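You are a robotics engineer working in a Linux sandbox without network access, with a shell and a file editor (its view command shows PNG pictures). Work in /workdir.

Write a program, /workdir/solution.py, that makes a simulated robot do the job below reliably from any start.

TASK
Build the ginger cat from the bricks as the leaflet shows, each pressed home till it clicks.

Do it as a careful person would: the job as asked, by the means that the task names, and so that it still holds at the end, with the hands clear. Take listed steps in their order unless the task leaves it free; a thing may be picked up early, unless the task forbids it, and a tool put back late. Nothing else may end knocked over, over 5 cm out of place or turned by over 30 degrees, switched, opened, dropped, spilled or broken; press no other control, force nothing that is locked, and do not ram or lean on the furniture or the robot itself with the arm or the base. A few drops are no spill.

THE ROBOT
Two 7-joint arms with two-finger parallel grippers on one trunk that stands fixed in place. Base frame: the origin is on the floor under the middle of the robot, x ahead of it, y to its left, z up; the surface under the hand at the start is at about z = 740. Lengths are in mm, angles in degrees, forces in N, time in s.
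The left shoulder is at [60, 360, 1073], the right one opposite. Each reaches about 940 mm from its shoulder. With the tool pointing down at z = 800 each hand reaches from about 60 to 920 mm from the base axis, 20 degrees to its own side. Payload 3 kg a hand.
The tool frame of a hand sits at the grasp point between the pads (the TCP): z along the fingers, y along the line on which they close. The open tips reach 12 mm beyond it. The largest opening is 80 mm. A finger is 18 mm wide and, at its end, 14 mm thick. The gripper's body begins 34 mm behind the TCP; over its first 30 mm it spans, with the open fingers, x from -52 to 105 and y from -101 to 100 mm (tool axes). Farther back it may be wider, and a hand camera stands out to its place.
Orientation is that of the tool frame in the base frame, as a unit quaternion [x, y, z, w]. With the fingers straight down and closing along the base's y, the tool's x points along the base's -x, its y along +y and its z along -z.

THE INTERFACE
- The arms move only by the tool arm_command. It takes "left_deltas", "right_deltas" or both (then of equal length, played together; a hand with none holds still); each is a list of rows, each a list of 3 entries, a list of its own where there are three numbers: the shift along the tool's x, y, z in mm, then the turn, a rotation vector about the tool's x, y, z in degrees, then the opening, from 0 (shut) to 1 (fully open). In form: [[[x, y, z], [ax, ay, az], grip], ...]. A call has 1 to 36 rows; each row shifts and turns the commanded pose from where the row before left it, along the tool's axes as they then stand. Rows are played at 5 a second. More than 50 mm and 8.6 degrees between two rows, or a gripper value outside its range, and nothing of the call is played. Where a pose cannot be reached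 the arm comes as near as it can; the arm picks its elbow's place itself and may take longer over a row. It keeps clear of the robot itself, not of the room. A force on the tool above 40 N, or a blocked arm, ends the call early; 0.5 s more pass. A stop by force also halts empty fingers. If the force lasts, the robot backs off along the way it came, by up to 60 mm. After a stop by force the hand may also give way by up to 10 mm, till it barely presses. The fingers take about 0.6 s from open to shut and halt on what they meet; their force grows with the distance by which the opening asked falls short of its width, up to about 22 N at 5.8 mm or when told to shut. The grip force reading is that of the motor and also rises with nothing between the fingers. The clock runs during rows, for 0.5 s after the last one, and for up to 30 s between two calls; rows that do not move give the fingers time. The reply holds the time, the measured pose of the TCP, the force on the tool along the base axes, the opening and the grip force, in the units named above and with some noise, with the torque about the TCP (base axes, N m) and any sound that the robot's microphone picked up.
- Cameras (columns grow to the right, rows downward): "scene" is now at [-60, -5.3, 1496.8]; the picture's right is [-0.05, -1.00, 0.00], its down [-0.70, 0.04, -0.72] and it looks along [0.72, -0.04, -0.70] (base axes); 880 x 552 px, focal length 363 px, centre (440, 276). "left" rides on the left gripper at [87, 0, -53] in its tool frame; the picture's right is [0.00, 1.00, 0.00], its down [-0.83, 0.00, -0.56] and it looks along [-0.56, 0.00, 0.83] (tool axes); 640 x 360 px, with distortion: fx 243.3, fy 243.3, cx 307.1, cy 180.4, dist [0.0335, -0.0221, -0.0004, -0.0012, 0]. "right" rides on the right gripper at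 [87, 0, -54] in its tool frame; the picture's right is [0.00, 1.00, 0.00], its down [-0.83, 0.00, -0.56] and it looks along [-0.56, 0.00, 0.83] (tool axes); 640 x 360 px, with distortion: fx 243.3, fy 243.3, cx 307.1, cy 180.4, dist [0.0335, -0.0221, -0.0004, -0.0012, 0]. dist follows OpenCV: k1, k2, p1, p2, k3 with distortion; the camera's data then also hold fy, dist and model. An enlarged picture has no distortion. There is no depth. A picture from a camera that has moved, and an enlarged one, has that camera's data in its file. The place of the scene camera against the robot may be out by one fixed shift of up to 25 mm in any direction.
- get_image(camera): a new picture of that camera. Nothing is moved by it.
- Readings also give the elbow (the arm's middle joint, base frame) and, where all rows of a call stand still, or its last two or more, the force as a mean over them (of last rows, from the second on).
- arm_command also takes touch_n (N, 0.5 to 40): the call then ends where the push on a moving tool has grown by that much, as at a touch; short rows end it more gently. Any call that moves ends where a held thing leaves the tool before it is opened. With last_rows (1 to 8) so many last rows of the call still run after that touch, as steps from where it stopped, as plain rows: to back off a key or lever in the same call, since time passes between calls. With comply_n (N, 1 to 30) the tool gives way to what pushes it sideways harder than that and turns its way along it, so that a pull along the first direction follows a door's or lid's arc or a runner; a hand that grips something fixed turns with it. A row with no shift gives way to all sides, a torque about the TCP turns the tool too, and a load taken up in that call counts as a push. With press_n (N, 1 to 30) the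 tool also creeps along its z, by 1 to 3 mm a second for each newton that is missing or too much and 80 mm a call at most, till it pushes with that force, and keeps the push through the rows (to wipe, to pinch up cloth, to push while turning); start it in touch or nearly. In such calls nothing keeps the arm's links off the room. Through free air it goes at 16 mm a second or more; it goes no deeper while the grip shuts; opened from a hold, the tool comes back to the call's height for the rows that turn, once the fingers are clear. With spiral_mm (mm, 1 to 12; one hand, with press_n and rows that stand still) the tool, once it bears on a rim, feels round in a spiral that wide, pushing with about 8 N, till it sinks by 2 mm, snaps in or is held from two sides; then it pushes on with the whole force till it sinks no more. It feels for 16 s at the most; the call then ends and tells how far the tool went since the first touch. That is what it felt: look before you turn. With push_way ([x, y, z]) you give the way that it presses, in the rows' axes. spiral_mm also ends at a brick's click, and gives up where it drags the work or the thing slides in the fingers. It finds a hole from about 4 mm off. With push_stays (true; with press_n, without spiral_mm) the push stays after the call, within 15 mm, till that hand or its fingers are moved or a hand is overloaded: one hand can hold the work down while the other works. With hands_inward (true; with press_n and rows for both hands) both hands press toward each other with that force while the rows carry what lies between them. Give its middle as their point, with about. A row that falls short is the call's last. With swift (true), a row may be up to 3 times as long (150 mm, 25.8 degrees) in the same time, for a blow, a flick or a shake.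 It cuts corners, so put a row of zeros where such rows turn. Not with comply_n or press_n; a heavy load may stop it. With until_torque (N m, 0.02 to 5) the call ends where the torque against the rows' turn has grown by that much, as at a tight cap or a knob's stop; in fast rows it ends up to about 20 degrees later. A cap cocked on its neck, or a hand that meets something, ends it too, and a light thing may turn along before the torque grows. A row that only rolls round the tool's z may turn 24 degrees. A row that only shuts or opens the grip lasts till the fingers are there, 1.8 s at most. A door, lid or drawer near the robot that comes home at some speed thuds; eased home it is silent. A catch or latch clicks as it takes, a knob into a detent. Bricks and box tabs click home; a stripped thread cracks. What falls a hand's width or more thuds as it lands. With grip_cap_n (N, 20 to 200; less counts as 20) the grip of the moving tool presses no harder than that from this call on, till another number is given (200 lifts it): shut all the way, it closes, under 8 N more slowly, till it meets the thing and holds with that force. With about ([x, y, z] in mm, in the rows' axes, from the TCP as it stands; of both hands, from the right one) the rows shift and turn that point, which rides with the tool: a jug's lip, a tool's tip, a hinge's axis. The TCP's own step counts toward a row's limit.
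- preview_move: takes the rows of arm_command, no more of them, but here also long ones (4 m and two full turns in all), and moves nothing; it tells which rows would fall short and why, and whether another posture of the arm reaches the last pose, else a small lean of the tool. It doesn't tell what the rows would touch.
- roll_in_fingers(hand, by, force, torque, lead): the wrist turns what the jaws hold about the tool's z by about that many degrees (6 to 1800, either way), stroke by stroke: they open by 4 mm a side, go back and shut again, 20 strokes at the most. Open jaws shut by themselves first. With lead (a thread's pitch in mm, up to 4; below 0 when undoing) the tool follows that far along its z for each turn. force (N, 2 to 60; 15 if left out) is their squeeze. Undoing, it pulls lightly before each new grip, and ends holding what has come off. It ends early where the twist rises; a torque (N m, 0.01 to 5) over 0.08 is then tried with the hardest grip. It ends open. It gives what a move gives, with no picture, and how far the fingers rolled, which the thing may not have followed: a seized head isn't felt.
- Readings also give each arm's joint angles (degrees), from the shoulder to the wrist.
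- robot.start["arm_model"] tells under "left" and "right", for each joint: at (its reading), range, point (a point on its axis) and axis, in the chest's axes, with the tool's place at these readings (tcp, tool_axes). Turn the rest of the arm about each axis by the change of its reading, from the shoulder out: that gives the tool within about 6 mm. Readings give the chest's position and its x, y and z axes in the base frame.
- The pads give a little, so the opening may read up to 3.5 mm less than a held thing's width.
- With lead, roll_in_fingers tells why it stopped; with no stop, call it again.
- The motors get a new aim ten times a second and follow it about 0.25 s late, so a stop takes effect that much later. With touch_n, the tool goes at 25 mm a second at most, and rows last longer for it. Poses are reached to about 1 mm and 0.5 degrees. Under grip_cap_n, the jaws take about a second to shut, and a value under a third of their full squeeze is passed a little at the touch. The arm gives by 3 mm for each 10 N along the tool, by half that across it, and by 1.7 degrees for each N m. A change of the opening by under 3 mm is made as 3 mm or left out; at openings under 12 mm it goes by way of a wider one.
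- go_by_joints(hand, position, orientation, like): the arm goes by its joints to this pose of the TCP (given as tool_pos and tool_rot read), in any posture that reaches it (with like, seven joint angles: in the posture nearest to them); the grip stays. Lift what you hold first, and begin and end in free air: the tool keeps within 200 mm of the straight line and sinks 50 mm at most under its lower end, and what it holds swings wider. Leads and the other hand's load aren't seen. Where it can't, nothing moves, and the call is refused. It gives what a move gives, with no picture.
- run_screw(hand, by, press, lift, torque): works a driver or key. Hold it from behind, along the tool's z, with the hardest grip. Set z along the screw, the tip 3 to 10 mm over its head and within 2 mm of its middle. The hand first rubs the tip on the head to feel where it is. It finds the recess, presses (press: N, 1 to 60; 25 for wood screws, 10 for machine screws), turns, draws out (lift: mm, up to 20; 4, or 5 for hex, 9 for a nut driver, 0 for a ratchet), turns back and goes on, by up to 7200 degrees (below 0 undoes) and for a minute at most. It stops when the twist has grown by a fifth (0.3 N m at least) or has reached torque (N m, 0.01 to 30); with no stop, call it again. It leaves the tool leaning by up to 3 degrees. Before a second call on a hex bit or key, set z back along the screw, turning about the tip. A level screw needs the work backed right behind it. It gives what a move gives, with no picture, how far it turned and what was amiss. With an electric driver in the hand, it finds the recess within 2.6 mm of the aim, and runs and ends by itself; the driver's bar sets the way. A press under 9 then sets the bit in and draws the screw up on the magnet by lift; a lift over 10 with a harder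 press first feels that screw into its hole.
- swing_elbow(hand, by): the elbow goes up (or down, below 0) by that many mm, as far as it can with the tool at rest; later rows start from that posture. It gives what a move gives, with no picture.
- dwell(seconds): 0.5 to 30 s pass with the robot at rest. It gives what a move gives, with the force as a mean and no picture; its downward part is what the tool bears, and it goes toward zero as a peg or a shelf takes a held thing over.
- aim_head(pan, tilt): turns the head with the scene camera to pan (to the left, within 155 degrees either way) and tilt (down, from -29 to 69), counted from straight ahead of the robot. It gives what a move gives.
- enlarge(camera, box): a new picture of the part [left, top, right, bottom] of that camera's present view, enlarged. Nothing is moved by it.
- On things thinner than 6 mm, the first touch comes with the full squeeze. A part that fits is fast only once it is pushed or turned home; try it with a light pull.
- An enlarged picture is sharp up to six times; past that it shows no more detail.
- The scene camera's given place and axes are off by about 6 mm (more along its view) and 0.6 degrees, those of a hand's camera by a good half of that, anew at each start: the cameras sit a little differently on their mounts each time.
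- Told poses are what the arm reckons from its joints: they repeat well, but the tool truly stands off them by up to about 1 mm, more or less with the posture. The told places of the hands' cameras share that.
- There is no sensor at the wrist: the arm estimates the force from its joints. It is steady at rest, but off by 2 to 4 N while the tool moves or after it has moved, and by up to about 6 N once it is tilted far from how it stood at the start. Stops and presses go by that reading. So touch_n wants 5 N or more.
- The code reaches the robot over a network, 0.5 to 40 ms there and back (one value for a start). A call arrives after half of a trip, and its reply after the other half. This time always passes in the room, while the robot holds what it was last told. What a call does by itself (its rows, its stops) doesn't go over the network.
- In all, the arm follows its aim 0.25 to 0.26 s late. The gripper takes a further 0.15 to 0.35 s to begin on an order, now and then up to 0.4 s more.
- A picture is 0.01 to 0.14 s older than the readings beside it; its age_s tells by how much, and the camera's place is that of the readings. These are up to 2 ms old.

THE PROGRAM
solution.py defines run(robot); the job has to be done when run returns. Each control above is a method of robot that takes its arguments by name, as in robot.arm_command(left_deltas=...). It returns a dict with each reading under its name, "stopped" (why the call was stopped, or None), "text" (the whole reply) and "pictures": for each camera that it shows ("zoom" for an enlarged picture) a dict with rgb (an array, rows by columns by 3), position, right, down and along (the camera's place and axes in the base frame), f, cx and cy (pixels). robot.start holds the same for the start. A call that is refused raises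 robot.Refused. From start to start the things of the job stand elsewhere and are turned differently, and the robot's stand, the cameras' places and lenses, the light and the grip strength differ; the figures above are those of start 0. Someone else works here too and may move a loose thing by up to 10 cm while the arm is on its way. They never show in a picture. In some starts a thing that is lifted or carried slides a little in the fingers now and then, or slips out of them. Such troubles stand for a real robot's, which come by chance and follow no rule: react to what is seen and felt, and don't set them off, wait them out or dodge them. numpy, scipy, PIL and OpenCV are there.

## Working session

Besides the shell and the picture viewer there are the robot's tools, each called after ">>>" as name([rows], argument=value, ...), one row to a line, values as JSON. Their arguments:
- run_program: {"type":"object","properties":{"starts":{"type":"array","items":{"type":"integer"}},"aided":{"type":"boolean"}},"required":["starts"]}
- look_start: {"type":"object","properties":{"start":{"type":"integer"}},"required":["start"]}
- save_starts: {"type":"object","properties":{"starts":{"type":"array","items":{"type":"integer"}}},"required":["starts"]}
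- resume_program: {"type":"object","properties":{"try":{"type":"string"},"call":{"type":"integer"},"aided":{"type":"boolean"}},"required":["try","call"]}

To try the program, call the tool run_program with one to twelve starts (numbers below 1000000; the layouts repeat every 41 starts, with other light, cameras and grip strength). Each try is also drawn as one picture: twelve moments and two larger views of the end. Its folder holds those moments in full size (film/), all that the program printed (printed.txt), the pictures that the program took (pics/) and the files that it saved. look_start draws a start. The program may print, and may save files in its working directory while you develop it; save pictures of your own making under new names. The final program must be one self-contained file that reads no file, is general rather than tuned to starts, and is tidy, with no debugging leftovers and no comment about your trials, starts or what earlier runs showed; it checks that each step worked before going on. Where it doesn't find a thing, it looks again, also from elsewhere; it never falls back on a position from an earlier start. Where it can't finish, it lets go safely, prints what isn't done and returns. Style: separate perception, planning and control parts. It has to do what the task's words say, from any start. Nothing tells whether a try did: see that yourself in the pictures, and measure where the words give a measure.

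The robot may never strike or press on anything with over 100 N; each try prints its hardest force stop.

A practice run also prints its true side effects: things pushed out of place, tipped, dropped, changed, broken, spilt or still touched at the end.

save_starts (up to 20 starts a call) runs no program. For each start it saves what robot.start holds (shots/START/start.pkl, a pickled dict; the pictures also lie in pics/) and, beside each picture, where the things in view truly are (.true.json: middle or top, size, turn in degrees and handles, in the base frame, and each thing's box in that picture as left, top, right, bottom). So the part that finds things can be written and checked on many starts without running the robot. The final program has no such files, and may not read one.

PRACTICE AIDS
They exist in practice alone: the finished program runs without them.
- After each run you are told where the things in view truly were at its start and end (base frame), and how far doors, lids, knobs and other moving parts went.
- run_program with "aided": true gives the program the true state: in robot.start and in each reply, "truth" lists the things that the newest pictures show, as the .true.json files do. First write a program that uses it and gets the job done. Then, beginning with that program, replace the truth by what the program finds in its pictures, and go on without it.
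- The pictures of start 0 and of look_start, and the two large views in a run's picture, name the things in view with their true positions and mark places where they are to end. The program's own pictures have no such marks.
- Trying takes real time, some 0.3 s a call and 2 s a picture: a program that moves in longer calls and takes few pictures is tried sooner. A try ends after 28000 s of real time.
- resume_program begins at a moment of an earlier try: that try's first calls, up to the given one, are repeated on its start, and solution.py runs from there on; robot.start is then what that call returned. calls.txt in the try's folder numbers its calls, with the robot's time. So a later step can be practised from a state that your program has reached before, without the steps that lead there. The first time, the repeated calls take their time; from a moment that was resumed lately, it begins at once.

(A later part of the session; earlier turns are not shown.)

```bash
cd /workdir && cat src/e_calib.py src/f_sight.py src/g_plan.py
```

```text
# ======================================================================================
# Perception: the cameras' true places
# ======================================================================================

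def solve_camera(sightings, doubt, base, base_doubt):
    """A camera's correction, the base's pose and the misfit, from where the base seemed to be.

    sightings: pairs of the camera's told pose and the base's pose in the camera's frame.
    doubt: how far the camera's place (mm) and axes (degrees) may be off.
    base, base_doubt: where the base is thought to be, and how far that may be off.
    """
    marks = box((-80, 80), (-48, 48), [FLAT])
    spreads = np.r_[np.repeat(doubt, 3), base_doubt, base_doubt, min(base_doubt, 1.0), base_doubt]

    def unpack(values):
        placed = level_pose(*base[:2, 3] + values[6:8], TABLE_Z + values[8], yaw_of(base) + values[9])
        return from_vector(values[:6]), placed

    def misfit(values):
        correction, placed = unpack(values)
        errors = [apply(told @ correction @ seen, marks) - apply(placed, marks) for told, seen in sightings]
        return np.r_[np.ravel(errors) / 0.5, values / spreads]

    solution = least_squares(misfit, np.zeros(10))
    return *unpack(solution.x), 0.5 * np.sqrt(np.mean(solution.fun[:-10] ** 2))


def facing_like(pose, reference):
    """The bare base looks the same when turned half round; this picks the nearer of the two."""
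    return pose if abs(wrap(yaw_of(pose) - yaw_of(reference))) < 90 else pose @ turn(z=180)


# ======================================================================================
# Perception: what is known of the table, and the looks that keep it up to date
# ======================================================================================

class Trouble(Exception):
    """Something is not as expected; the table has to be looked at again."""


class Table:
    """The base with the pieces built so far, the loose pieces and the leaflet."""

    def __init__(self):
        self.base = None
        self.built = 0
        self.pieces = []
        self.leaflet = None

    def cat(self, count=None):
        parts = cat_parts(self.built if count is None else count)
        return [kind.bounds.moved(self.base @ seat) for kind, seat in parts]

    def fixtures(self, count=None):
        return self.cat(count) + ([] if self.leaflet is None else [LEAFLET_STAND.moved(self.leaflet)])

    def obstacles(self, without=None, count=None):
        return self.fixtures(count) + [piece.bounds for piece in self.pieces if piece is not without]

    def note(self, seen):
        """Takes in pieces that were just seen; they replace what was thought to lie there."""
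        for piece in seen:
            self.pieces = [old for old in self.pieces if not piece.overlaps(old)] + [piece]


class Sight:
    """Takes pictures and reads the table's state from them."""

    def __init__(self, robot, arms, table):
        self.robot, self.arms, self.table = robot, arms, table
        self.lenses, self.mounts, self.corrections = {}, {}, {}
        for name, picture in robot.start["pictures"].items():
            self.lenses[name] = picture["rgb"].shape[1::-1], (picture["cx"], picture["cy"]), picture["f"]
            self.mounts[name] = inverse(self.carrier(name)) @ camera_pose(picture)
            self.corrections[name] = np.eye(4)

    def carrier(self, name):
        return self.arms[name].pose if name in self.arms else np.eye(4)

    def pixels(self, name, points):
        """Where a camera's whole picture would show these points now."""
        _, centre, focal_length = self.lenses[name]
        local = apply(inverse(self.carrier(name) @ self.mounts[name] @ self.corrections[name]), points)
        return centre + focal_length * local[:, :2] / np.maximum(local[:, 2:], 20)

    def enlarge(self, name, pixels):
        """A view of the part of a camera's picture that holds these pixels."""
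        size = np.array(self.lenses[name][0])
        low, high = pixels.min(axis=0).clip(0, size), pixels.max(axis=0).clip(0, size)
        span = size * max(np.max((high - low) / size), 1 / 5)
        corner = np.clip((low + high - span) / 2, 0, size - span)
        reply = self.robot.enlarge(camera=name, box=[int(round(edge)) for edge in (*corner, *corner + span)])
        view = View(reply["pictures"]["zoom"], self.corrections[name])
        if name in self.arms:
            view.tool = self.arms[name].pose = view.told @ inverse(self.mounts[name])
            view.blockers = [solid.moved(view.tool) for solid in finger_solids(self.arms[name].gap)]
        return view

    def look(self, name, pose, corners):
        return self.enlarge(name, self.pixels(name, apply(pose, corners)))

    def overview(self):
        ahead = box((520, 1080), (-420, 280), (TABLE_Z, TABLE_Z + 120))
        return self.look("scene", np.eye(4), ahead)

    def sight_base(self, name, margin, height_doubt):
        """The camera's told pose and the bare base as this camera sees it, for solve_camera."""
        x, y = BASE.half + margin
        view = self.look(name, self.table.base, box((-x, x), (-y, y), [0]))
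        fit = find_base(view, 0, height_doubt)
        return fit and (view.told, inverse(view.pose) @ facing_like(fit.pose, self.table.base))

    def survey(self):
        """Finds the leaflet and all loose pieces with the scene camera; the arms are out of the way."""
        leaflet = find_leaflet(self.overview())
        if leaflet:
            self.table.leaflet = leaflet.pose
        pixels = self.pixels("scene", box((520, 1010), (-600, 450), [TABLE_Z]))
        low, high, size = pixels.min(axis=0), pixels.max(axis=0), np.array([205, 128])
        counts = np.ceil((high - low - size) / (size - (50, 35))).clip(min=0).astype(int) + 1
        self.table.pieces = []
        for corner in itertools.product(*map(np.linspace, low, high - size, counts)):
            self.read_pieces(self.enlarge("scene", np.array([corner, corner + size])))

    def read_pieces(self, view):
        seen = find_pieces(view, [solid.corners for solid in self.table.fixtures()])
        self.table.note(seen)
        return seen

    def look_at_piece(self, side, piece):
        """The piece as the hand's camera finds it now, near where it was, or None."""
        view = self.look(side, shift(*piece.pose[:3, 3]), box(*[np.array([-1, 1]) * (piece.radius + 35)] * 2, [0]))
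        self.table.pieces.remove(piece)
        alike = [seen for seen in self.read_pieces(view) if seen.kind == piece.kind]
        return min(alike, key=lambda seen: gap(seen.pose, piece.pose), default=None)

    def read_hold(self, view, kind, hold):
        """The pose of a held piece in the tool frame; between the pads it can only slide and swing."""
        across = np.abs(hold[1, :3]) > 0.7
        fits = []
        for swing in (0, 9):
            fitter = EdgeFitter(view, piece_model(kind), view.tool @ hold)
            fitter.search(np.r_[np.where(across, 1.6, 6.4), np.where(across, swing, 0)])
            fitter.refine(np.r_[np.where(across, 1.0, 3.0), np.where(across, 0.5 + swing / 3, 0.5)])
            fits.append(fitter.result())
        fit = fits[int(fits[1].support > fits[0].support + 0.06)]
        return Fit(inverse(view.tool) @ fit.pose, fit.support, fit.shown)

    def look_in_hand(self, side, kind, hold):
        view = self.look(side, self.arms[side].pose @ hold, kind.bounds.corners * 1.35 - [0, 0, 4])
        return self.read_hold(view, kind, hold)

    def look_at_seat(self, step, hold):
        """Finds the held piece and the cat under it in one picture. Gives the hold."""
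        table, tool = self.table, self.arms["right"].pose
        near = np.vstack([apply(tool @ hold, step.kind.bounds.corners),
                          apply(table.base @ step.seat, box((-24, 60), (-45, 45), [0]))])
        view = self.look("right", np.eye(4), near)
        fingers = view.blockers
        view.blockers = fingers + table.cat()
        held = self.read_hold(view, step.kind, hold)
        view.blockers = fingers + [step.kind.bounds.moved(view.tool @ held.pose)]
        cat = EdgeFitter(view, cat_model(table.built), table.base).search((5, 5, 0, 0, 0, 2))
        cat = cat.refine((9, 9, 1.0, 0.3, 0.3, 9)).result()
        if held.support < 0.45 or cat.support < 0.5:
            raise Trouble("the piece or the cat is not where it should be")
        table.base = cat.pose
        return held.pose


# ======================================================================================
# Planning
# ======================================================================================

APPROACH = 70.0
PAD_MIDDLE = 3.3
LOW_TIPS, HIGH_TIPS = 1.2, 6.5


def edge_balls(solids, spacing, radius):
    """Balls along the edges of these bodies."""
    points = [np.linspace(start, end, int(np.linalg.norm(end - start) / spacing) + 2)
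              for solid in solids for start, end, _, _ in solid.edges()]
    return np.insert(np.vstack(points), 3, radius, axis=1)


@lru_cache(maxsize=None)
def hand_balls(opening):
    return np.vstack([edge_balls(finger_solids(opening), 5, 1.0), HAND_BALLS])


@lru_cache(maxsize=None)
def piece_balls(kind):
    return edge_balls([kind.bounds], 8, 0.0)


def moved_balls(pose, balls):
    return np.column_stack([apply(pose, balls[:, :3]), balls[:, 3]])


class Room:
    """Tells how far the robot keeps from a set of obstacles."""

    def __init__(self, solids):
        most = max(len(solid.planes) for solid in solids)
        self.planes = np.array([np.resize(solid.planes, (most, 4)) for solid in solids])

    def clearance(self, balls):
        heights = self.planes[..., :3] @ balls[:, :3].T + self.planes[..., 3:]
        return (heights.max(axis=1) - balls[:, 3]).min()

    def for_arm(self, side, tool, opening):
        """The clearance of fingers, gripper, wrist and forearm, also from the table top."""
        wrist = wrist_of(tool, side)
        forearm = [[*wrist + share * (SHOULDER[side] - wrist), 68] for share in (0, 0.1, 0.2, 0.3)]
        balls = np.vstack([moved_balls(tool, hand_balls(opening)), forearm])
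        large = balls[balls[:, 3] > 5]
        return min(self.clearance(balls), (large[:, 2] - large[:, 3]).min() - TABLE_Z)

    def for_approach(self, side, tool, opening):
        """The clearance on the way in along the fingers; below 0 also if that is out of reach."""
        if reach_left(tool, side) < 6:
            return -np.inf
        return min(self.for_arm(side, tool @ shift(z=-back), opening) for back in (0, 20, APPROACH))


@dataclass
class Grasp:
    """A way to take a piece. hold: the piece's pose in the tool frame."""
    side: str
    tool: np.ndarray
    hold: np.ndarray
    width: float
    opening: float = 0.0
    cost: float = 0.0


def hold_for(kind, quarter, slide, pitch=0):
    """The hold, and the width between the pads, for fingers that close on a standing piece."""
    tall = kind.height == BRICK and not (kind.form == "slope" and quarter % 2)
    angle = np.radians(abs(pitch))
    height = (HIGH_TIPS if tall and not pitch else LOW_TIPS) + 9.1 * (np.cos(angle) + np.sin(angle))
    tool = turn(z=90 * quarter) @ shift(slide, 0, height) @ DOWN @ turn(y=pitch) @ shift(z=-PAD_MIDDLE)
    return inverse(tool), 2 * kind.half[1 - quarter % 2]


def fitted(grasp, room):
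    """The grasp with an opening that keeps clear of the neighbours, or None."""
    for spare, cost in ((12, 0), (6, 8)):
        opening = round(grasp.width + spare)
        clearance = room.for_approach(grasp.side, grasp.tool, opening)
        if clearance > 0.5:
            return replace(grasp, opening=opening, cost=grasp.cost + cost + 2 * max(0, 4 - clearance))
    return None


def building_grasp(kind, pose, step, room):
    """The best grasp from which the right hand can set a piece on the cat, or None.

    The fingers close across the cat, with the camera on the side of its head.
    """
    quarter = 2 if step.yaw == 0 else 0
    hold, width = hold_for(kind, quarter, -step.grip_at)
    grasps = []
    for yaw in range(0, 360, kind.period):
        tool = pose @ turn(z=yaw) @ inverse(hold)
        cost = abs(tool_numbers(tool, "right")[3] - 60) / 40
        grasps.append(fitted(Grasp("right", tool, hold, width, cost=cost), room))
    return min(filter(None, grasps), key=lambda grasp: grasp.cost, default=None)


def any_grasps(piece, room):
    """All grasps of either hand on a piece, the plainest first."""
    grasps = []
    for side, quarter, pitch in itertools.product(SHOULDER, range(4), (0, -15, 15, 25, 33, 40)):
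        room_along = piece.kind.half[quarter % 2]
        for slide in np.array([0, -0.4, 0.4]) * room_along:
            hold, width = hold_for(piece.kind, quarter, slide, pitch)
            cost = 0.5 * abs(pitch) + 0.6 * abs(slide) + 0.1 * width
            if width + 12 <= WIDEST:
                grasps.append(fitted(Grasp(side, piece.pose @ inverse(hold), hold, width, cost=cost), room))
    return sorted(filter(None, grasps), key=lambda grasp: grasp.cost)


@dataclass
class Carry:
    """A piece is taken and set down where the right hand can take it for building."""
    piece: Piece
    grasp: Grasp
    goal: np.ndarray


class Planner:
    """Chooses grasps, free places and ways from what is known of the table."""

    def __init__(self, table):
        self.table = table
        self.spots = np.zeros((0, 2))

    def mark_out_spots(self):
        """Places to set pieces down: only between those where pieces lay, so surely on the table."""
        places = np.array([piece.pose[:2, 3] for piece in self.table.pieces])
        sides = ConvexHull(places).equations
        grid = np.array(list(itertools.product(*map(np.arange, places.min(axis=0), places.max(axis=0), (15, 15)))))
        self.spots = grid[np.all(grid @ sides[:, :2].T + sides[:, 2] < 0, axis=1)]

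    def direct(self, piece, index):
        room = Room(self.table.obstacles(piece, index))
        return building_grasp(piece.kind, piece.pose, STEPS[index], room)

    def free_spots(self, piece, room):
        """The spots with room round this piece, the near and roomy ones first."""
        points = np.insert(self.spots, 2, TABLE_Z + 3, axis=1)
        free = (room.planes[..., :3] @ points.T + room.planes[..., 3:]).max(axis=1).min(axis=0) - piece.radius
        cost = np.linalg.norm(self.spots - piece.pose[:2, 3], axis=1) - 8 * np.minimum(free, 35)
        reachable = np.linalg.norm(self.spots - SHOULDER["right"][:2], axis=1) < 770
        return [self.spots[i] for i in np.argsort(cost) if free[i] > 8 and reachable[i]]

    def carry(self, piece, index):
        """A way to bring a piece to where it can be taken for step index, or None."""
        room, later = (Room(self.table.obstacles(piece, count)) for count in (None, index))
        grasps = any_grasps(piece, room)[:6]
        for spot in self.free_spots(piece, room)[:60] if grasps else ():
            for change in (0, -30, 30, -60, 60, -90, 90, -120, 120, -150, 150, 180):
                goal = level_pose(*spot, TABLE_Z, yaw_of(piece.pose) + change)
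                usable = (grasp for grasp in grasps
                          if room.for_approach(grasp.side, goal @ inverse(grasp.hold), grasp.opening) > 3)
                grasp = next(usable, None)
                after = grasp and building_grasp(piece.kind, goal, STEPS[index], later)
                if after and after.cost < 5:
                    return Carry(piece, grasp, goal)
        return None

    def way(self, side, start, goal, opening, load=None):
        """Poses to pass on the way between two poses: up as far as needed, across, and down."""
        room = Room(self.table.obstacles())
        for height in np.arange(max(start[2, 3], goal[2, 3]), TABLE_Z + 330, 15):
            ends = [shift(z=height - pose[2, 3]) @ pose for pose in (start, goal)]
            poses = tool_path(*ends, side, np.linspace(0, 1, 25))
            clear = np.array([room.for_arm(side, pose, opening) for pose in poses])
            if load is not None:
                clear = np.minimum(clear, [room.clearance(moved_balls(pose, load)) for pose in poses])
            if clear.min() >= min(12, clear[0] - 1, clear[-1] - 1) and clear.min() > 3:
                return [*ends, goal]
        return [shift(z=TABLE_Z + 330 - pose[2, 3]) @ pose for pose in (start, goal)] + [goal]
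```

```bash
cd /workdir && cat src/h_control.py src/i_job.py; cat dev/build.sh dev/tail.py dev/state.py dev/sum.sh dev/viz.py dev/x5.py
```

```text
# ======================================================================================
# Control
# ======================================================================================

class Arm:
    """One arm: its readings, the pose that it was last told to take, and its moves."""

    def __init__(self, robot, side):
        self.robot, self.side = robot, side
        self.read(robot.start)
        self.aim = self.pose
        self.opening = min(self.gap, WIDEST)

    def read(self, reply):
        self.pose = shift(*reply[self.side + "_tool_pos"])
        self.pose[:3, :3] = Rotation.from_quat(reply[self.side + "_tool_rot"]).as_matrix()
        self.force = np.array(reply.get(self.side + "_mean force", reply[self.side + "_force"]))
        self.gap = reply[self.side + "_opening"]
        self.stopped = reply.get("stopped")
        self.heard = str(reply.get("heard") or "")

    def play(self, poses, **options):
        """Plays a row for each pose. False if the arm was stopped on the way."""
        for first in range(0, len(poses), 36):
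            rows = []
            for pose in poses[first:first + 36]:
                change = to_vector(inverse(self.aim) @ pose).round(1)
                rows.append([change[:3].tolist(), change[3:].tolist(), round(self.opening / WIDEST, 2)])
                self.aim = self.aim @ from_vector(change)
            self.read(self.robot.arm_command(**{self.side + "_deltas": rows}, **options))
            if self.stopped:
                self.aim = self.pose
                return False
        return True

    def glide(self, goals, stride=40.0, **options):
        """Goes through these poses, each leg begun and ended gently."""
        poses, start = [], self.aim
        for goal in goals:
            change = tool_numbers(goal, self.side) - tool_numbers(start, self.side)
            count = max(np.linalg.norm(change[:3]) / stride, (abs(change[3]) + np.linalg.norm(change[4:])) / 8)
            if count > 1e-3:
                speeds = np.ones(int(np.ceil(count)) + 1)
                speeds[[0, -1]] = 0.5
                poses += tool_path(start, goal, self.side, np.cumsum(speeds) / speeds.sum())
            start = goal
        far = np.linalg.norm(start[:3, 3] - self.aim[:3, 3]) > 20
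        arrived = self.play(poses + [start], **options)
        if arrived and far:
            self.aim = self.aim @ from_vector(0.35 * to_vector(inverse(self.aim) @ self.pose))
        return arrived

    def grip(self, opening):
        self.opening = opening
        self.play([self.aim] * 3)


# ======================================================================================
# The job
# ======================================================================================

TOUCH = 9.0
STIFFNESS = 1.75
HARDEST = 31.0


class Builder:
    """Carries out the leaflet's steps, and checks each of them."""

    def __init__(self, robot):
        self.table = Table()
        self.arms = {side: Arm(robot, side) for side in SHOULDER}
        self.sight = Sight(robot, self.arms, self.table)
        self.planner = Planner(self.table)

    # ---- moving about

    def travel(self, side, goal, kind=None, hold=None):
        arm = self.arms[side]
        load = None if kind is None else moved_balls(hold, piece_balls(kind))
        way = self.planner.way(side, arm.aim, goal, round(max(arm.opening, arm.gap)), load)
        if not arm.glide(way, stride=40 if kind is None else 30):
            raise Trouble("the {} arm was stopped: {}".format(side, arm.stopped))

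    def park(self, side):
        arm, rest = self.arms[side], tool_pose((470, 520 * OUTWARD[side], TABLE_Z + 260), 0)
        if gap(arm.aim, rest) < 5:
            return
        if self.table.base is None:
            arm.glide([rest])
        else:
            self.travel(side, rest)

    def use(self, side):
        """An arm, with the other one out of its way."""
        self.park("left" if side == "right" else "right")
        return self.arms[side]

    # ---- getting one's bearings

    def calibrate_hand(self, side, stands, base_doubt):
        """Finds a hand camera's true place by looking at the bare base from several stands."""
        self.use(side)
        sightings = []
        for offset, yaw, pitch in stands:
            self.travel(side, tool_pose(self.table.base[:3, 3] + offset, yaw) @ turn(y=pitch))
            sighting = self.sight.sight_base(side, 12 if sightings else 40, 10)
            if sighting:
                sightings.append(sighting)
                correction, base, misfit = solve_camera(sightings, (3.5, 0.4), self.table.base, base_doubt)
                if side == "right":
                    self.table.base, self.sight.corrections[side] = base, correction
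        if len(sightings) < 3 or misfit > 0.8:
            raise Trouble("the base was not seen alike from all stands")
        self.sight.corrections[side] = correction

    def get_bearings(self):
        table, sight = self.table, self.sight
        for side in self.arms:
            self.park(side)
        view = sight.overview()
        base, leaflet = find_base(view, 0, 30), find_leaflet(view)
        if not base or not leaflet:
            raise Trouble("the base or the leaflet is not in sight")
        rough = view.on_level(view.project(base.pose[:3, 3]), TABLE_Z)
        table.base = facing_like(level_pose(*rough, yaw_of(base.pose)), turn(z=-90))
        table.leaflet = shift(x=-25) @ leaflet.pose
        self.calibrate_hand("right", [((-60, 0, 130), 0, 0), ((-50, 0, 115), 0, 25), ((-50, 0, 115), -50, 0),
                                      ((-40, -20, 115), 90, 20), ((-50, -20, 115), 150, 0)], 50)
        self.calibrate_hand("left", [((-110, 110, 130), yaw, 0) for yaw in (0, -50, -110)], 1.5)
        self.park("left")
        sighting = sight.sight_base("scene", 60, 30)
        if not sighting:
            raise Trouble("the scene camera does not see the base")
        sight.corrections["scene"] = solve_camera([sighting], (15, 0.6), table.base, 0.1)[0]
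        sight.survey()
        self.planner.mark_out_spots()

    # ---- taking and setting down

    def come_over(self, piece, grasp):
        """Brings the hand over a piece, and gives the piece as it lies now."""
        arm = self.use(grasp.side)
        arm.opening = grasp.opening
        self.travel(grasp.side, grasp.tool @ shift(z=-APPROACH))
        seen = self.sight.look_at_piece(grasp.side, piece)
        if seen is None:
            raise Trouble("the {} is no longer there".format(piece.kind))
        return seen

    def take(self, piece, grasp):
        """Takes a piece that the hand is over, and gives its hold as measured."""
        arm = self.arms[grasp.side]
        arm.opening = grasp.opening
        self.travel(grasp.side, grasp.tool @ shift(z=-40))
        if not arm.glide([grasp.tool], stride=5, touch_n=TOUCH):
            arm.glide([grasp.tool @ shift(z=-APPROACH)])
            raise Trouble("the fingers met something by the {}".format(piece.kind))
        arm.grip(0)
        if abs(arm.gap - grasp.width + 1) > 3:
            arm.grip(grasp.opening)
            arm.glide([grasp.tool @ shift(z=-APPROACH)])
            raise Trouble("the fingers missed the {}".format(piece.kind))
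        self.table.pieces.remove(piece)
        arm.glide([shift(z=36) @ grasp.tool], stride=15)
        held = self.sight.look_in_hand(grasp.side, piece.kind, grasp.hold)
        if held.support < 0.45:
            raise Trouble("the {} is not in the fingers".format(piece.kind))
        return held.pose

    def set_down(self, side, kind, hold, goal, opening):
        arm = self.arms[side]
        self.travel(side, shift(z=36) @ goal @ inverse(hold), kind, hold)
        hold = self.sight.look_in_hand(side, kind, hold).pose
        arm.glide([shift(z=0.3) @ goal @ inverse(hold)], stride=5, touch_n=TOUCH)
        arm.grip(opening)
        self.table.note([Piece(kind, goal)])
        arm.glide([arm.aim @ shift(z=-APPROACH)], stride=20)

    def carry(self, piece, index):
        plan = self.planner.carry(piece, index)
        if plan is None:
            raise Trouble("no way to take the {}".format(piece.kind))
        piece = self.come_over(piece, plan.grasp)
        plan = self.planner.carry(piece, index)
        if plan is None:
            raise Trouble("no way to take the {}".format(piece.kind))
        self.use(plan.grasp.side)
        hold = self.take(piece, plan.grasp)
        self.set_down(plan.grasp.side, piece.kind, hold, plan.goal, plan.grasp.opening)

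    # ---- building

    def over_seat(self, step, hold, rise, aside=0.0):
        return self.table.base @ shift(-aside * step.beside, 0, rise) @ step.seat @ inverse(hold)

    def come_to_seat(self, step, hold):
        arm = self.arms["right"]
        self.travel("right", self.over_seat(step, hold, 40, 3), step.kind, hold)
        hold = self.sight.look_at_seat(step, hold)
        if not arm.glide([self.over_seat(step, hold, rise, 2) for rise in (30, 10)], stride=5, touch_n=TOUCH):
            raise Trouble("the piece met something over its place")
        return self.sight.look_at_seat(step, hold)

    def rub_in(self, step, hold, radius):
        """Lays the piece lightly on the studs and circles, so that it drops over their ends."""
        arm = self.arms["right"]
        goal = self.over_seat(step, hold, 6.5, 1)
        arm.glide([goal @ from_vector(arm.trim)], stride=3)
        arm.trim -= 0.7 * to_vector(inverse(goal) @ arm.pose)
        centre = self.over_seat(step, hold, 1.6) @ from_vector(arm.trim)
        radii = np.r_[np.linspace(0, radius, 18), np.linspace(radius, 0, 9), 0]
        angles = np.arange(len(radii)) * np.pi / 4
        circles = [shift(r * np.cos(angle), r * np.sin(angle)) @ centre for r, angle in zip(radii, angles)]
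        arm.play([shift(z=up) @ centre for up in (3, 1.5, 0.5)] + circles)

    def press(self, step, hold, limit):
        """Presses while the piece sinks, or up to the limit while it does not. True at its click."""
        arm = self.arms["right"]
        start, height = arm.aim, arm.pose[2, 3]
        clicked = False
        while arm.force[2] < (HARDEST if arm.pose[2, 3] < height - 1.0 else limit) and not clicked:
            depth = max((limit - arm.force[2]) / STIFFNESS, 0) + 2
            arm.play([shift(z=-down) @ arm.aim for down in (*np.linspace(0, depth, int(depth) + 1)[1:], depth, depth)])
            clicked = "click" in arm.heard
        arm.glide([shift(z=arm.pose[2, 3] - height + 1) @ start], stride=3)
        return clicked

    def seat(self, step, hold):
        for attempt in range(5):
            self.rub_in(step, hold, min(1.8 + 0.5 * attempt, 3))
            clicked = self.press(step, hold, 2.4 * studs_under(step) + 5 + min(2 * attempt, 4))
            if not clicked:
                self.arms["right"].glide([self.over_seat(step, hold, 10, 1)], stride=3)
            hold = self.sight.look_at_seat(step, hold)
            if clicked:
                return True
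        return False

    def add(self, piece, index):
        step, arm = STEPS[index], self.arms["right"]
        piece = self.come_over(piece, self.planner.direct(piece, index))
        grasp = self.planner.direct(piece, index)
        if grasp is None:
            return
        clicked = self.seat(step, self.come_to_seat(step, self.take(piece, grasp)))
        arm.grip(grasp.width + 10)
        arm.glide([shift(z=45) @ arm.aim], stride=15)
        if not clicked:
            raise Trouble("no click")
        self.table.built += 1

    def advance(self):
        index = self.table.built
        pieces = [piece for piece in self.table.pieces if piece.kind == STEPS[index].kind]
        if not pieces:
            raise Trouble("no {} is in sight".format(STEPS[index].kind))
        ready = [piece for piece in pieces if self.planner.direct(piece, index)]
        if ready:
            self.add(min(ready, key=lambda piece: gap(piece.pose, self.table.base)), index)
        else:
            self.carry(min(pieces, key=lambda piece: piece.pose[0, 3]), index)

    def build(self):
        self.get_bearings()
        self.work()

    def work(self):
        troubles = 0
        while self.table.built < len(STEPS) and troubles < 3:
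            try:
                self.advance()
            except Trouble as trouble:
                troubles += 1
                if self.arms["right"].opening == 0 or "click" in str(trouble):
                    raise
                for side in self.arms:
                    self.park(side)
                self.sight.survey()
        self.park("right")


def run(robot):
    Builder(robot).build()
#!/bin/bash
cd /workdir; cat src/*.py > dev/lib.py
if [ "$1" = final ]; then cp dev/lib.py solution.py; else cat dev/lib.py dev/tail.py "$@" > solution.py; fi
python3 -c "import sys; sys.path.insert(0,'/workdir'); import solution"


# ---- development logging (not in the final program)
import time as _time, pickle as _pickle, traceback as _tb, os as _os
np.set_printoptions(precision=2, suppress=True, linewidth=220)
_LOG = []
_N = [0]
def log(*a):
    with open('log.txt', 'a') as f:
        print('[%d]' % _N[0], *a, file=f)
class _Spy:
    def __init__(s, robot):
        s._r = robot; s.start = robot.start; s.Refused = robot.Refused; s.last = robot.start
    def __getattr__(s, name):
        fn = getattr(s._r, name)
        def call(**kw):
            r = fn(**kw); _N[0] += 1; s.last = r
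            if name == 'arm_command':
                h = 'left' if 'left_deltas' in kw else 'right'
                T = shift(*r[h + '_tool_pos']); T[:3, :3] = Rotation.from_quat(r[h + '_tool_rot']).as_matrix()
                log('   cmd', h[0], len(kw[h + '_deltas']), 't%.0f' % r['clock'], tool_numbers(T, h), 'F', r.get(h + '_mean force', r[h + '_force']), 'o', r[h + '_opening'], r[h + '_grip_force'],
                    {k: v for k, v in kw.items() if 'deltas' not in k} or '', r.get('stopped') or '', r.get('heard') or '')
            return r
        return call
def _fmt(x):
    if isinstance(x, np.ndarray) and x.shape == (4, 4): return str(np.r_[x[:3, 3], yaw_of(x), x[2, :2] * 57.3])
    if isinstance(x, Piece): return '<%s %s %.2f>' % (x.kind, _fmt(x.pose), x.support)
    if isinstance(x, Fit): return '<fit %s sup %.2f shown %.2f>' % (_fmt(x.pose), x.support, x.shown)
    if isinstance(x, Step): return 'step%d %s' % (STEPS.index(x), x.kind)
    if isinstance(x, Grasp): return '<grasp %s %s open %s cost %.1f>' % (x.side, tool_numbers(x.tool, x.side), x.opening, x.cost)
    if isinstance(x, (list, tuple)): return '[' + ', '.join(map(_fmt, x)) + ']'
    if isinstance(x, View): return 'view'
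    return str(x)
def _trace(cls, *names, result=False):
    for name in names:
        def make(fn, name):
            def w(self, *a, **k):
                if not result: log(name, *map(_fmt, a))
                r = fn(self, *a, **k)
                if result: log(' ', name, '->', _fmt(r))
                return r
            return w
        if hasattr(cls, name): setattr(cls, name, make(getattr(cls, name), name))
_trace(Builder, 'add', 'carry', 'take', 'set_down', 'press', 'drag', 'recover', 'push_home')
_trace(Sight, 'look_at_piece', 'read_hold', result=True)
_seat = Sight.look_at_seat
def _look_at_seat(self, step, hold):
    b = self.table.base
    hold = _seat(self, step, hold)
    with open('seats.pkl', 'ab') as f: _pickle.dump(dict(n=_N[0], step=STEPS.index(step), hold=hold, base=self.table.base), f)
    log('  seat hold', _fmt(hold), 'base moved', to_vector(inverse(b) @ self.table.base), 'rel', to_vector(inverse(self.table.base @ step.seat) @ self.arms['right'].pose @ hold))
    return hold
Sight.look_at_seat = _look_at_seat
_solve = solve_camera
def solve_camera(*a):
    r = _solve(*a); log('  camera', len(a[0]), to_vector(r[0]), _fmt(r[1]), '%.2f' % r[2]); return r
_survey = Sight.survey
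def _surv(self):
    _survey(self); log('survey', len(self.table.pieces), 'leaflet', _fmt(self.table.leaflet), '\n    ' + '\n    '.join(map(_fmt, self.table.pieces)))
Sight.survey = _surv
_enl = Sight.enlarge
def _enlarge(self, name, pixels):
    v = _enl(self, name, pixels)
    with open('views.pkl', 'ab') as f:
        _pickle.dump(dict(n=_N[0], name=name, corr=self.corrections[name], tool=v.tool, gap=self.arms[name].gap if name in self.arms else 0, base=self.table.base, built=self.table.built,
                          leaflet=self.table.leaflet, pieces=[(KINDS.index(p.kind), p.pose) for p in self.table.pieces]), f)
    return v
Sight.enlarge = _enlarge
_Trouble_init = Trouble.__init__
def _ti(self, *a):
    _Trouble_init(self, *a); log('TROUBLE', *a)
Trouble.__init__ = _ti
import io as _io, base64 as _b64, zlib as _zlib
class _P(_pickle.Pickler):
    def persistent_id(s, o):
        if isinstance(o, _Spy): return 'robot'
        if isinstance(o, type) and globals().get(o.__name__) is o and o.__name__ not in ('Rotation', 'ConvexHull'): return o.__name__
def checkpoint(builder, label, **extra):
    b = _io.BytesIO(); _P(b).dump((builder, extra))
    with open('states.pkl', 'ab') as f: _pickle.dump((_N[0], label, _zlib.compress(b.getvalue())), f)
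    log('CHECKPOINT', label)
def _restore(blob, robot):
    class U(_pickle.Unpickler):
        def persistent_load(s, i): return robot if i == 'robot' else globals()[i]
    return U(_io.BytesIO(_zlib.decompress(blob))).load()
_advance = Builder.advance
def _adv(self):
    checkpoint(self, 'advance %d' % self.table.built); return _advance(self)
Builder.advance = _adv
_STATE = None
def _entry(builder, **extra): builder.work()
_run = run
def run(robot):
    try:
        if _STATE:
            _N[0] = _STATE[0]; builder, extra = _restore(_b64.b64decode(_STATE[1]), _Spy(robot)); _entry(builder, **extra)
        else: _run(_Spy(robot))
    except Exception as e:
        log(_tb.format_exc()); print('EXC', repr(e))
_play = Arm.play
def _pl(self, poses, **o):
    r = _play(self, poses, **o); e = to_vector(inverse(poses[-1]) @ self.pose)
    log('      err', self.pose[:3, 3] - poses[-1][:3, 3], e[3:]); return r
Arm.play = _pl
#!/usr/bin/env python3
import sys,pickle,glob,base64
d=glob.glob(f'/workdir/runs/{sys.argv[1]}*')[0]; S=[]
with open(d+'/states.pkl','rb') as f:
    while True:
        try: S.append(pickle.load(f))
        except EOFError: break
if len(sys.argv)<3: print(d,[(n,l) for n,l,_ in S])
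else:
    n,l,b=[s for s in S if str(s[0])==sys.argv[2] or s[1]==sys.argv[2]][0]
    open('/workdir/dev/S.py','w').write(f'\n_STATE = ({n}, {base64.b64encode(b)!r})\n'); print(d.split('/')[-1],n,l)
#!/bin/bash
# compact view of a run's log
d=$(ls -d /workdir/runs/$1* | head -1)
awk '/      err/{next} / press step/{p=1; f=""; print; next} /cmd/{ if(p){ match($0,/F \[[^]]*\]/); s=substr($0,RSTART+3,RLENGTH-4); n=split(s,a,","); match($0,/\[ *[0-9.]+ +[-0-9.]+ +[0-9.]+/); split(substr($0,RSTART+1,RLENGTH-1),b," "); f=f sprintf(" %.0f@%s",a[3],b[3]); if($0~/click/) f=f "*"; } else if ($0~/stop|click|thud/) print; next} {if(p){print "      forces" f; p=0}} /read_hold|CHECK|camera|^    </{next} {print}' $d/log.txt | sed -E 's/ +/ /g' | cut -c1-${2:-190}
import cv2, numpy as np, pickle
from lib import *
np.set_printoptions(precision=2, suppress=True, linewidth=200)
def draw(view, items, z=2):
    im=cv2.resize(view.rgb.astype(np.uint8),None,fx=z,fy=z,interpolation=cv2.INTER_CUBIC)
    for model,pose,*label in items:
        F=EdgeFitter(view,model,pose)
        for u in view.project(apply(pose,model.points[F.index])):
            cv2.circle(im,tuple(np.round(((u+0.5)*z-0.5)*16).astype(int)),12,(0,255,255),-1,cv2.LINE_AA,4)
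        if label:
            u=view.project(pose[:3,3])*z; cv2.putText(im,label[0],(int(u[0])-40,int(u[1])+30),0,0.45,(0,0,255),1,cv2.LINE_AA)
    return im
def save(ims,cols,path='/tmp/m.png'):
    h=max(i.shape[0] for i in ims); w=max(i.shape[1] for i in ims)
    W=np.zeros((h*((len(ims)+cols-1)//cols),w*cols,3),np.uint8)
    for k,i in enumerate(ims): W[k//cols*h:k//cols*h+i.shape[0],k%cols*w:k%cols*w+i.shape[1]]=i
    cv2.imwrite(path,W[...,::-1])
def load(i): return pickle.load(open(f'/workdir/data/{i}.pkl','rb'))
import json
from PIL import Image
def loadpic(stem):
    p=json.load(open(stem+'.json')); p['rgb']=np.array(Image.open(stem+'.png').convert('RGB')); return p
def tool_pose(r,h):
    P=shift(*r[h+'_tool_pos']); P[:3,:3]=Rotation.from_quat(r[h+'_tool_rot']).as_matrix(); return P
def wire(im,view,solids,z=2,col=(255,0,255)):
    for s in solids:
        for a,b,_,_ in s.edges():
            u=((view.project(np.array([a,b]))+0.5)*z-0.5).clip(-5000,5000)
            cv2.line(im,tuple(np.round(u[0]).astype(int)),tuple(np.round(u[1]).astype(int)),col,1,cv2.LINE_AA)
    return im

def cat_corners(pose,count): return [k.bounds.moved(pose@s).corners for k,s in cat_parts(count)]
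import glob
def views(run):
    d=glob.glob(f'/workdir/runs/{run}*')[0]; recs=[]
    with open(d+'/views.pkl','rb') as f:
        while True:
            try: recs.append(pickle.load(f))
            except EOFError: break
    files=sorted(glob.glob(d+'/pics/*zoom.png'),key=lambda p:int(p.split('/')[-1].split('_')[0]))
    out={}
    for r,f in zip(recs,files):
        r['stem']=f[:-4]; out[r['n']]=r
    return out
def getview(r):
    v=View(loadpic(r['stem']),r['corr']); v.tool=r['tool']
    if v.tool is not None: v.blockers=[s.moved(v.tool) for s in finger_solids(r['gap'])]
    return v

def _work(self):
    table=self.table; rng=np.random.default_rng(int(table.base[0,3]*10)); arm=self.arms['right']
    checkpoint(self,'surveyed')
    order=list(table.pieces); rng.shuffle(order); done=[]; spots=[]
    order.sort(key=lambda p: p.kind.form=='brick' and p.kind.columns==2)
    for piece in order:
        if len(done)>=4: break
        if piece not in table.pieces: continue
        room=Room(table.obstacles(piece))
        gs=[g for g in any_grasps(piece,room) if g.side=='right']
        if not gs: continue
        want=rng.choice([-15,0]); g=min(gs,key=lambda g:abs(np.degrees(np.arcsin(-g.tool[2,0]))*-1-want)+g.cost*0.2)
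        onplate=len(done)==3
        free=self.planner.free_spots(piece,room)
        free=[s for s in free if s[0]<720 and np.linalg.norm(s-table.base[:2,3])>130] 
        if not free: continue
        spot=apply(table.base,[rng.uniform(-60,60),rng.uniform(-55,-25),0])[:2] if onplate else free[0]
        az=np.degrees(np.arctan2(spot[1]+360,spot[0]-60))
        pitch=rng.uniform(0,60) if onplate else rng.uniform(70,105)
        goal=tool_pose((*spot,TABLE_Z+rng.uniform(85,110)),az+rng.uniform(140,180))@turn(y=pitch)
        try:
            hold=self.take(piece,g)
            self.travel('right',goal,piece.kind,hold)
            log('DROP',piece.kind,pitch,spot,to_vector(inverse(goal)@arm.pose))
            arm.grip(70)
            table.pieces.append(Piece(Kind('red','brick',4,4),level_pose(*spot,TABLE_Z,0)))
            done.append(piece)
            for yaw,back in ((150,0),(az,60)):
                self.travel('right',tool_pose((spot[0]-back,spot[1],TABLE_Z+110),yaw))
                table.pieces,keep=[],table.pieces
                self.sight.look('right',shift(*spot,TABLE_Z),box((-70,70),(-70,70),[0])); log('LOOK',piece.kind)
                table.pieces=keep
        except Trouble: arm.grip(70)
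    self.park('right'); self.sight.survey()
Builder.work=_work
```

```bash
cd /workdir && for s in 6 11 14; do echo == $s; grep -v "      err" runs/017_start$s/log.txt | sed -E 's/ +/ /g' | awk '/surveyed/{p=1} p' | cut -c1-220 | head -20; done; echo; cat runs/017_start6/calls.txt | cut -c1-120 | head -50
```

```text
== 6
[29] CHECKPOINT surveyed
[29] take <orange 1x2 brick [640.66 13.25 740. 9.06 0. -0. ] 0.75> <grasp right [640.79 12.4 755.53 99.06 14.81 2.36] open 28 cost 9.1>
[30] cmd r 24 t70 [642.1 1.7 793.1 98.84 14.57 2.35] F [-3.2, -0.3, 1.0] o 27.5 0.1 
[31] cmd r 10 t72 [640.6 12.4 755.2 98.84 14.57 2.35] F [-2.3, 0.1, 1.3] o 27.5 0.1 {'touch_n': 9.0} 
[32] cmd r 3 t74 [640.6 12.4 755.2 98.84 14.57 2.35] F [-2.25, 0.12, 1.41] o 15.0 25.7 
[33] cmd r 5 t75 [640.8 12.3 791.4 99.25 15.14 2.37] F [-3.3, 0.9, -0.3] o 15.0 25.9 
[34] read_hold -> <fit [ 2.45 -0.41 14.91 -90.26 -0.1 14.41] sup 0.80 shown 0.84>
[35] cmd r 32 t81 [650.8 28.3 845. 168.74 31.01 -56.39] F [-2.3, 0.3, 1.1] o 15.0 26.2 
[35] DROP orange 1x2 brick 96.24907877685868 [654.79 35.84] [ 16.88 5.14 -5.01 -7.55 -31.85 38.36]
[36] cmd r 3 t83 [650.8 28.3 844.9 168.61 31.05 -56.42] F [-2.34, 0.3, 1.31] o 70.7 0.1 
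[37] cmd r 20 t87 [658.9 27.2 858.1 148.16 14.7 29.52] F [-1.4, 0.7, 0.5] o 70.7 0.1 
[38] LOOK orange 1x2 brick
[39] cmd r 17 t91 [607.4 25.9 888.2 31.46 14.6 29.58] F [-1.0, 0.3, -0.4] o 70.7 0.0 
[40] LOOK orange 1x2 brick
[40] take <orange 2x2 tile [ 597.83 -377.98 740. 2.25 0. -0. ] 0.83> <grasp right [ 597.87 -378.84 755.53 92.25 14.99 0.59] open 44 cost 10.7>
[41] cmd r 16 t95 [ 567.4 -381.3 768.7 88.58 24.54 17.14] F [-1.5, -3.0, 28.7] o 42.2 0.0 
[42] cmd r 9 t96 [ 569.2 -380.9 768.2 88.5 23.61 14.92] F [-1.6, -0.1, 8.1] o 40.6 0.1 {'touch_n': 9.0} stopped in row 3 (right hand): the force on the tool passed its limit at 44 N (the readings are from after the stop)
[43] cmd r 5 t98 [ 597.6 -396.9 821. 92.45 14.84 1.37] F [-2.0, -0.3, 0.6] o 43.5 0.1 
[43] TROUBLE the fingers met something by the orange 2x2 tile
[44] cmd r 3 t100 [ 597.7 -397. 820.9 92.45 14.84 1.37] F [-2.03, -0.34, 0.49] o 70.4 0.0 
== 11
[29] CHECKPOINT surveyed
[29] take <green 1x2 brick [649.17 126.12 740. 147.41 -0. -0. ] 0.77> <grasp right [648.71 125.4 755.53 57.41 12.64 -8.08] open 28 cost 9.1>
[30] cmd r 26 t70 [644. 116.7 793.5 57.11 12.47 -8. ] F [0.1, -0.6, 0.7] o 28.3 0.1 
[31] cmd r 10 t72 [649.2 125.2 754.7 57.63 12.5 -7.94] F [1.3, -0.4, 1.0] o 28.3 0.0 {'touch_n': 9.0} 
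[32] cmd r 3 t74 [649.3 125.1 754.6 57.63 12.5 -7.94] F [1.38, -0.37, 0.92] o 15.2 33.3 
[33] cmd r 5 t75 [649. 124.9 791.1 57.63 12.5 -7.94] F [0.0, 0.5, -0.6] o 15.2 33.3 
[34] read_hold -> <fit [ 1.4 -0.35 13.81 89.9 0.34 -14.44] sup 0.61 shown 0.96>
[35] cmd r 35 t83 [631.1 126.5 846.7 157.73 39.45 -51.42] F [-0.6, -1.6, 0.1] o 15.2 32.8 
[35] DROP green 1x2 brick 95.1506243655654 [620.25 126.22] [ 0.31 6.13 9.02 -14.33 -28.35 58.02]
[36] cmd r 3 t84 [631.2 126.4 846.6 157.73 39.45 -51.42] F [-0.62, -1.55, 0.18] o 70.4 0.1 
[37] cmd r 20 t89 [629.3 124.2 852.2 144.02 22.67 35.66] F [0.1, -1.0, -2.1] o 70.4 0.0 
[38] LOOK green 1x2 brick
[39] cmd r 16 t93 [582.2 122.9 887.7 34.93 22.63 35.51] F [0.7, -0.3, -0.9] o 70.4 0.0 
[40] LOOK green 1x2 brick
[40] take <brown 1x2 brick [ 619.6 -257.9 740. 6.58 0. -0. ] 0.74> <grasp right [ 619.7 -258.75 755.53 96.58 14.9 1.72] open 28 cost 9.1>
[41] cmd r 15 t96 [ 577.7 -258.1 764.6 89.66 29.75 21.51] F [-2.1, -1.2, 5.7] o 27.8 0.0 stopped in row 14 (right hand): the force on the tool passed its limit at 42 N (the readings are from after the stop); the commande
[41] TROUBLE the right arm was stopped: stopped in row 14 (right hand): the force on the tool passed its limit at 42 N (the readings are from after the stop); the commanded pose is now the measured one
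[42] cmd r 3 t99 [ 575. -259.1 770.6 89.91 29.85 21.08] F [-13.48, -1.27, 14.98] o 66.9 0.1 
[42] take <green 1x2 brick [667.42 65.8 740. 151.6 -0. -0. ] 0.74> <grasp right [667.42 65.8 758.9 61.6 -0. -0. ] open 28 cost 1.6>
[43] cmd r 13 t102 [667.7 66.5 797.7 61.69 0.12 0.47] F [-0.5, -0.7, -0.8] o 27.8 0.1 
== 14
[29] CHECKPOINT surveyed
[29] take <white 1x2 brick [617.52 232.99 740. 7. 0. 0. ] 0.72> <grasp right [617.62 232.15 755.53 97. 14.89 1.83] open 28 cost 9.1>
[30] cmd r 28 t70 [617.1 221.7 791.7 97.44 14.82 1.37] F [1.2, -0.7, 1.3] o 28.3 0.1 
[31] cmd r 10 t72 [617.1 232.5 754.7 97.03 14.8 1.48] F [0.4, 0.1, 0.6] o 28.3 0.0 {'touch_n': 9.0} 
[32] cmd r 3 t74 [617. 232.5 754.7 97.03 14.8 1.48] F [0.34, 0.06, 0.62] o 15.1 31.0 
[33] cmd r 5 t75 [617.2 232.7 791. 97.03 14.87 1.73] F [0.5, -0.2, 0.9] o 15.1 31.3 
[34] read_hold -> <fit [ 6.03 0.04 13.05 -90.4 0.16 14.79] sup 0.67 shown 0.91>
[35] cmd r 29 t82 [610. 164.5 825.5 204.73 33.64 -72.65] F [2.3, 0.2, 2.1] o 15.1 31.1 
[35] DROP white 1x2 brick 80.07484463509253 [611.01 164.32] [-0.47 -0.58 -0.77 0.09 -0.02 0.1 ]
[36] cmd r 3 t83 [610. 164.5 825.4 204.73 33.64 -72.65] F [2.4, 0.26, 2.17] o 70.6 0.0 
[37] cmd r 21 t88 [610.3 164.7 849.8 149.87 0.16 -0.28] F [1.6, 0.8, -1.1] o 70.6 0.0 
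[38] LOOK white 1x2 brick
[39] cmd r 18 t92 [550.8 164.4 849.8 43.58 0.09 -0.21] F [-0.4, 1.2, -1.1] o 70.6 0.0 
[40] LOOK white 1x2 brick
[40] take <red 2x2 plate [ 614.16 -249.31 740. 71.41 0. -0. ] 0.75> <grasp right [ 614.16 -249.31 753.6 71.41 -0. -0. ] open 44 cost 3.2>
[41] cmd r 16 t96 [ 614.6 -249.8 794.1 71.29 -0.35 -0.11] F [1.3, 1.8, -0.9] o 43.7 0.0 
[42] cmd r 11 t99 [ 614.2 -249.3 753.7 71.29 0.13 -0.19] F [0.4, -0.1, 0.1] o 43.7 0.1 {'touch_n': 9.0} 
[43] cmd r 3 t101 [ 614.2 -249.3 753.8 71.29 0.13 -0.19] F [0.36, -0.13, 0.15] o 30.8 31.0 
[44] cmd r 5 t102 [ 614.5 -249. 789.9 71.29 -0.29 0.21] F [-0.1, 0.3, -0.2] o 30.8 31.3 
[45] Traceback (most recent call last):

1 2.6 s arm_command
2 5.1 s arm_command
3 5.1 s enlarge
4 12.0 s arm_command
5 12.1 s enlarge
6 14.7 s arm_command
7 14.7 s enlarge
8 18.6 s arm_command
9 18.6 s enlarge
10 24.3 s arm_command
11 24.4 s enlarge
12 27.6 s arm_command
13 27.7 s enlarge
14 33.8 s arm_command
15 38.5 s arm_command
16 38.5 s enlarge
17 41.8 s arm_command
18 41.8 s enlarge
19 44.9 s arm_command
20 44.9 s enlarge
21 50.1 s arm_command
22 50.1 s enlarge
23 50.8 s enlarge
24 52.1 s enlarge
25 53.8 s enlarge
26 55.7 s enlarge
27 58.2 s enlarge
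28 60.5 s enlarge
29 62.2 s enlarge
30 69.5 s arm_command
31 72.0 s arm_command
32 73.6 s arm_command
33 75.1 s arm_command
34 75.1 s enlarge
35 80.9 s arm_command
36 82.9 s arm_command
37 87.4 s arm_command
38 87.5 s enlarge
39 91.4 s arm_command
40 91.5 s enlarge
41 95.3 s arm_command
42 96.5 s arm_command
43 98.0 s arm_command
44 99.5 s arm_command
45 103.7 s arm_command
46 106.3 s arm_command
47 108.0 s arm_command
48 109.5 s arm_command
49 109.6 s enlarge
```

```bash
cd /workdir && cat runs/017_start12/log.txt | cut -c1-200| head -20; ls runs/017_start12 runs/017_start12/pics; ls runs
```

```text
[1]    cmd l 10 t2 [ 470.3  520.5 1000.     0.     0.     0. ] F [1.1, -0.9, 1.2] o 79.9 0.0   
[1]       err [0.3 0.5 0. ] [0. 0. 0.]
[2]    cmd r 10 t5 [ 470.4  -520.2   999.6     0.      0.     -0.11] F [0.3, 0.5, 1.5] o 79.9 0.0   
[2]       err [ 0.4 -0.2 -0.4] [ 0.   -0.11  0.  ]
[3] TROUBLE the base or the leaflet is not in sight
[3] Traceback (most recent call last):
  File "solution.py", line 1523, in run
    else: _run(_Spy(robot))
          ~~~~^^^^^^^^^^^^^
  File "solution.py", line 1426, in run
    Builder(robot).build()
    ~~~~~~~~~~~~~~~~~~~~^^
  File "solution.py", line 1407, in build
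    self.get_bearings()
    ~~~~~~~~~~~~~~~~~^^
  File "solution.py", line 1266, in get_bearings
    raise Trouble("the base or the leaflet is not in sight")
<run_path>.Trouble: the base or the leaflet is not in sight

runs/017_start12:
calls.txt
film
film.png
log.txt
pics
printed.txt
solution.py
views.pkl

runs/017_start12/pics:
000_left.json
000_left.png
000_right.json
000_right.png
000_scene.json
000_scene.png
004_zoom.json
004_zoom.png
002_start0
003_start0
003_start1
003_start2
003_start3
003_start4
003_start7
004_start0
005_start0
006_start0
006_start1
006_start10
006_start2
006_start3
006_start4
006_start5
006_start7
007_start0
008_start0
009_start0
010_start0
011_start0
012_start0
013_start0
014_start0
015_start0
016_start41
017_start11
017_start12
017_start13
017_start14
017_start15
017_start6
017_start8
017_start9
```

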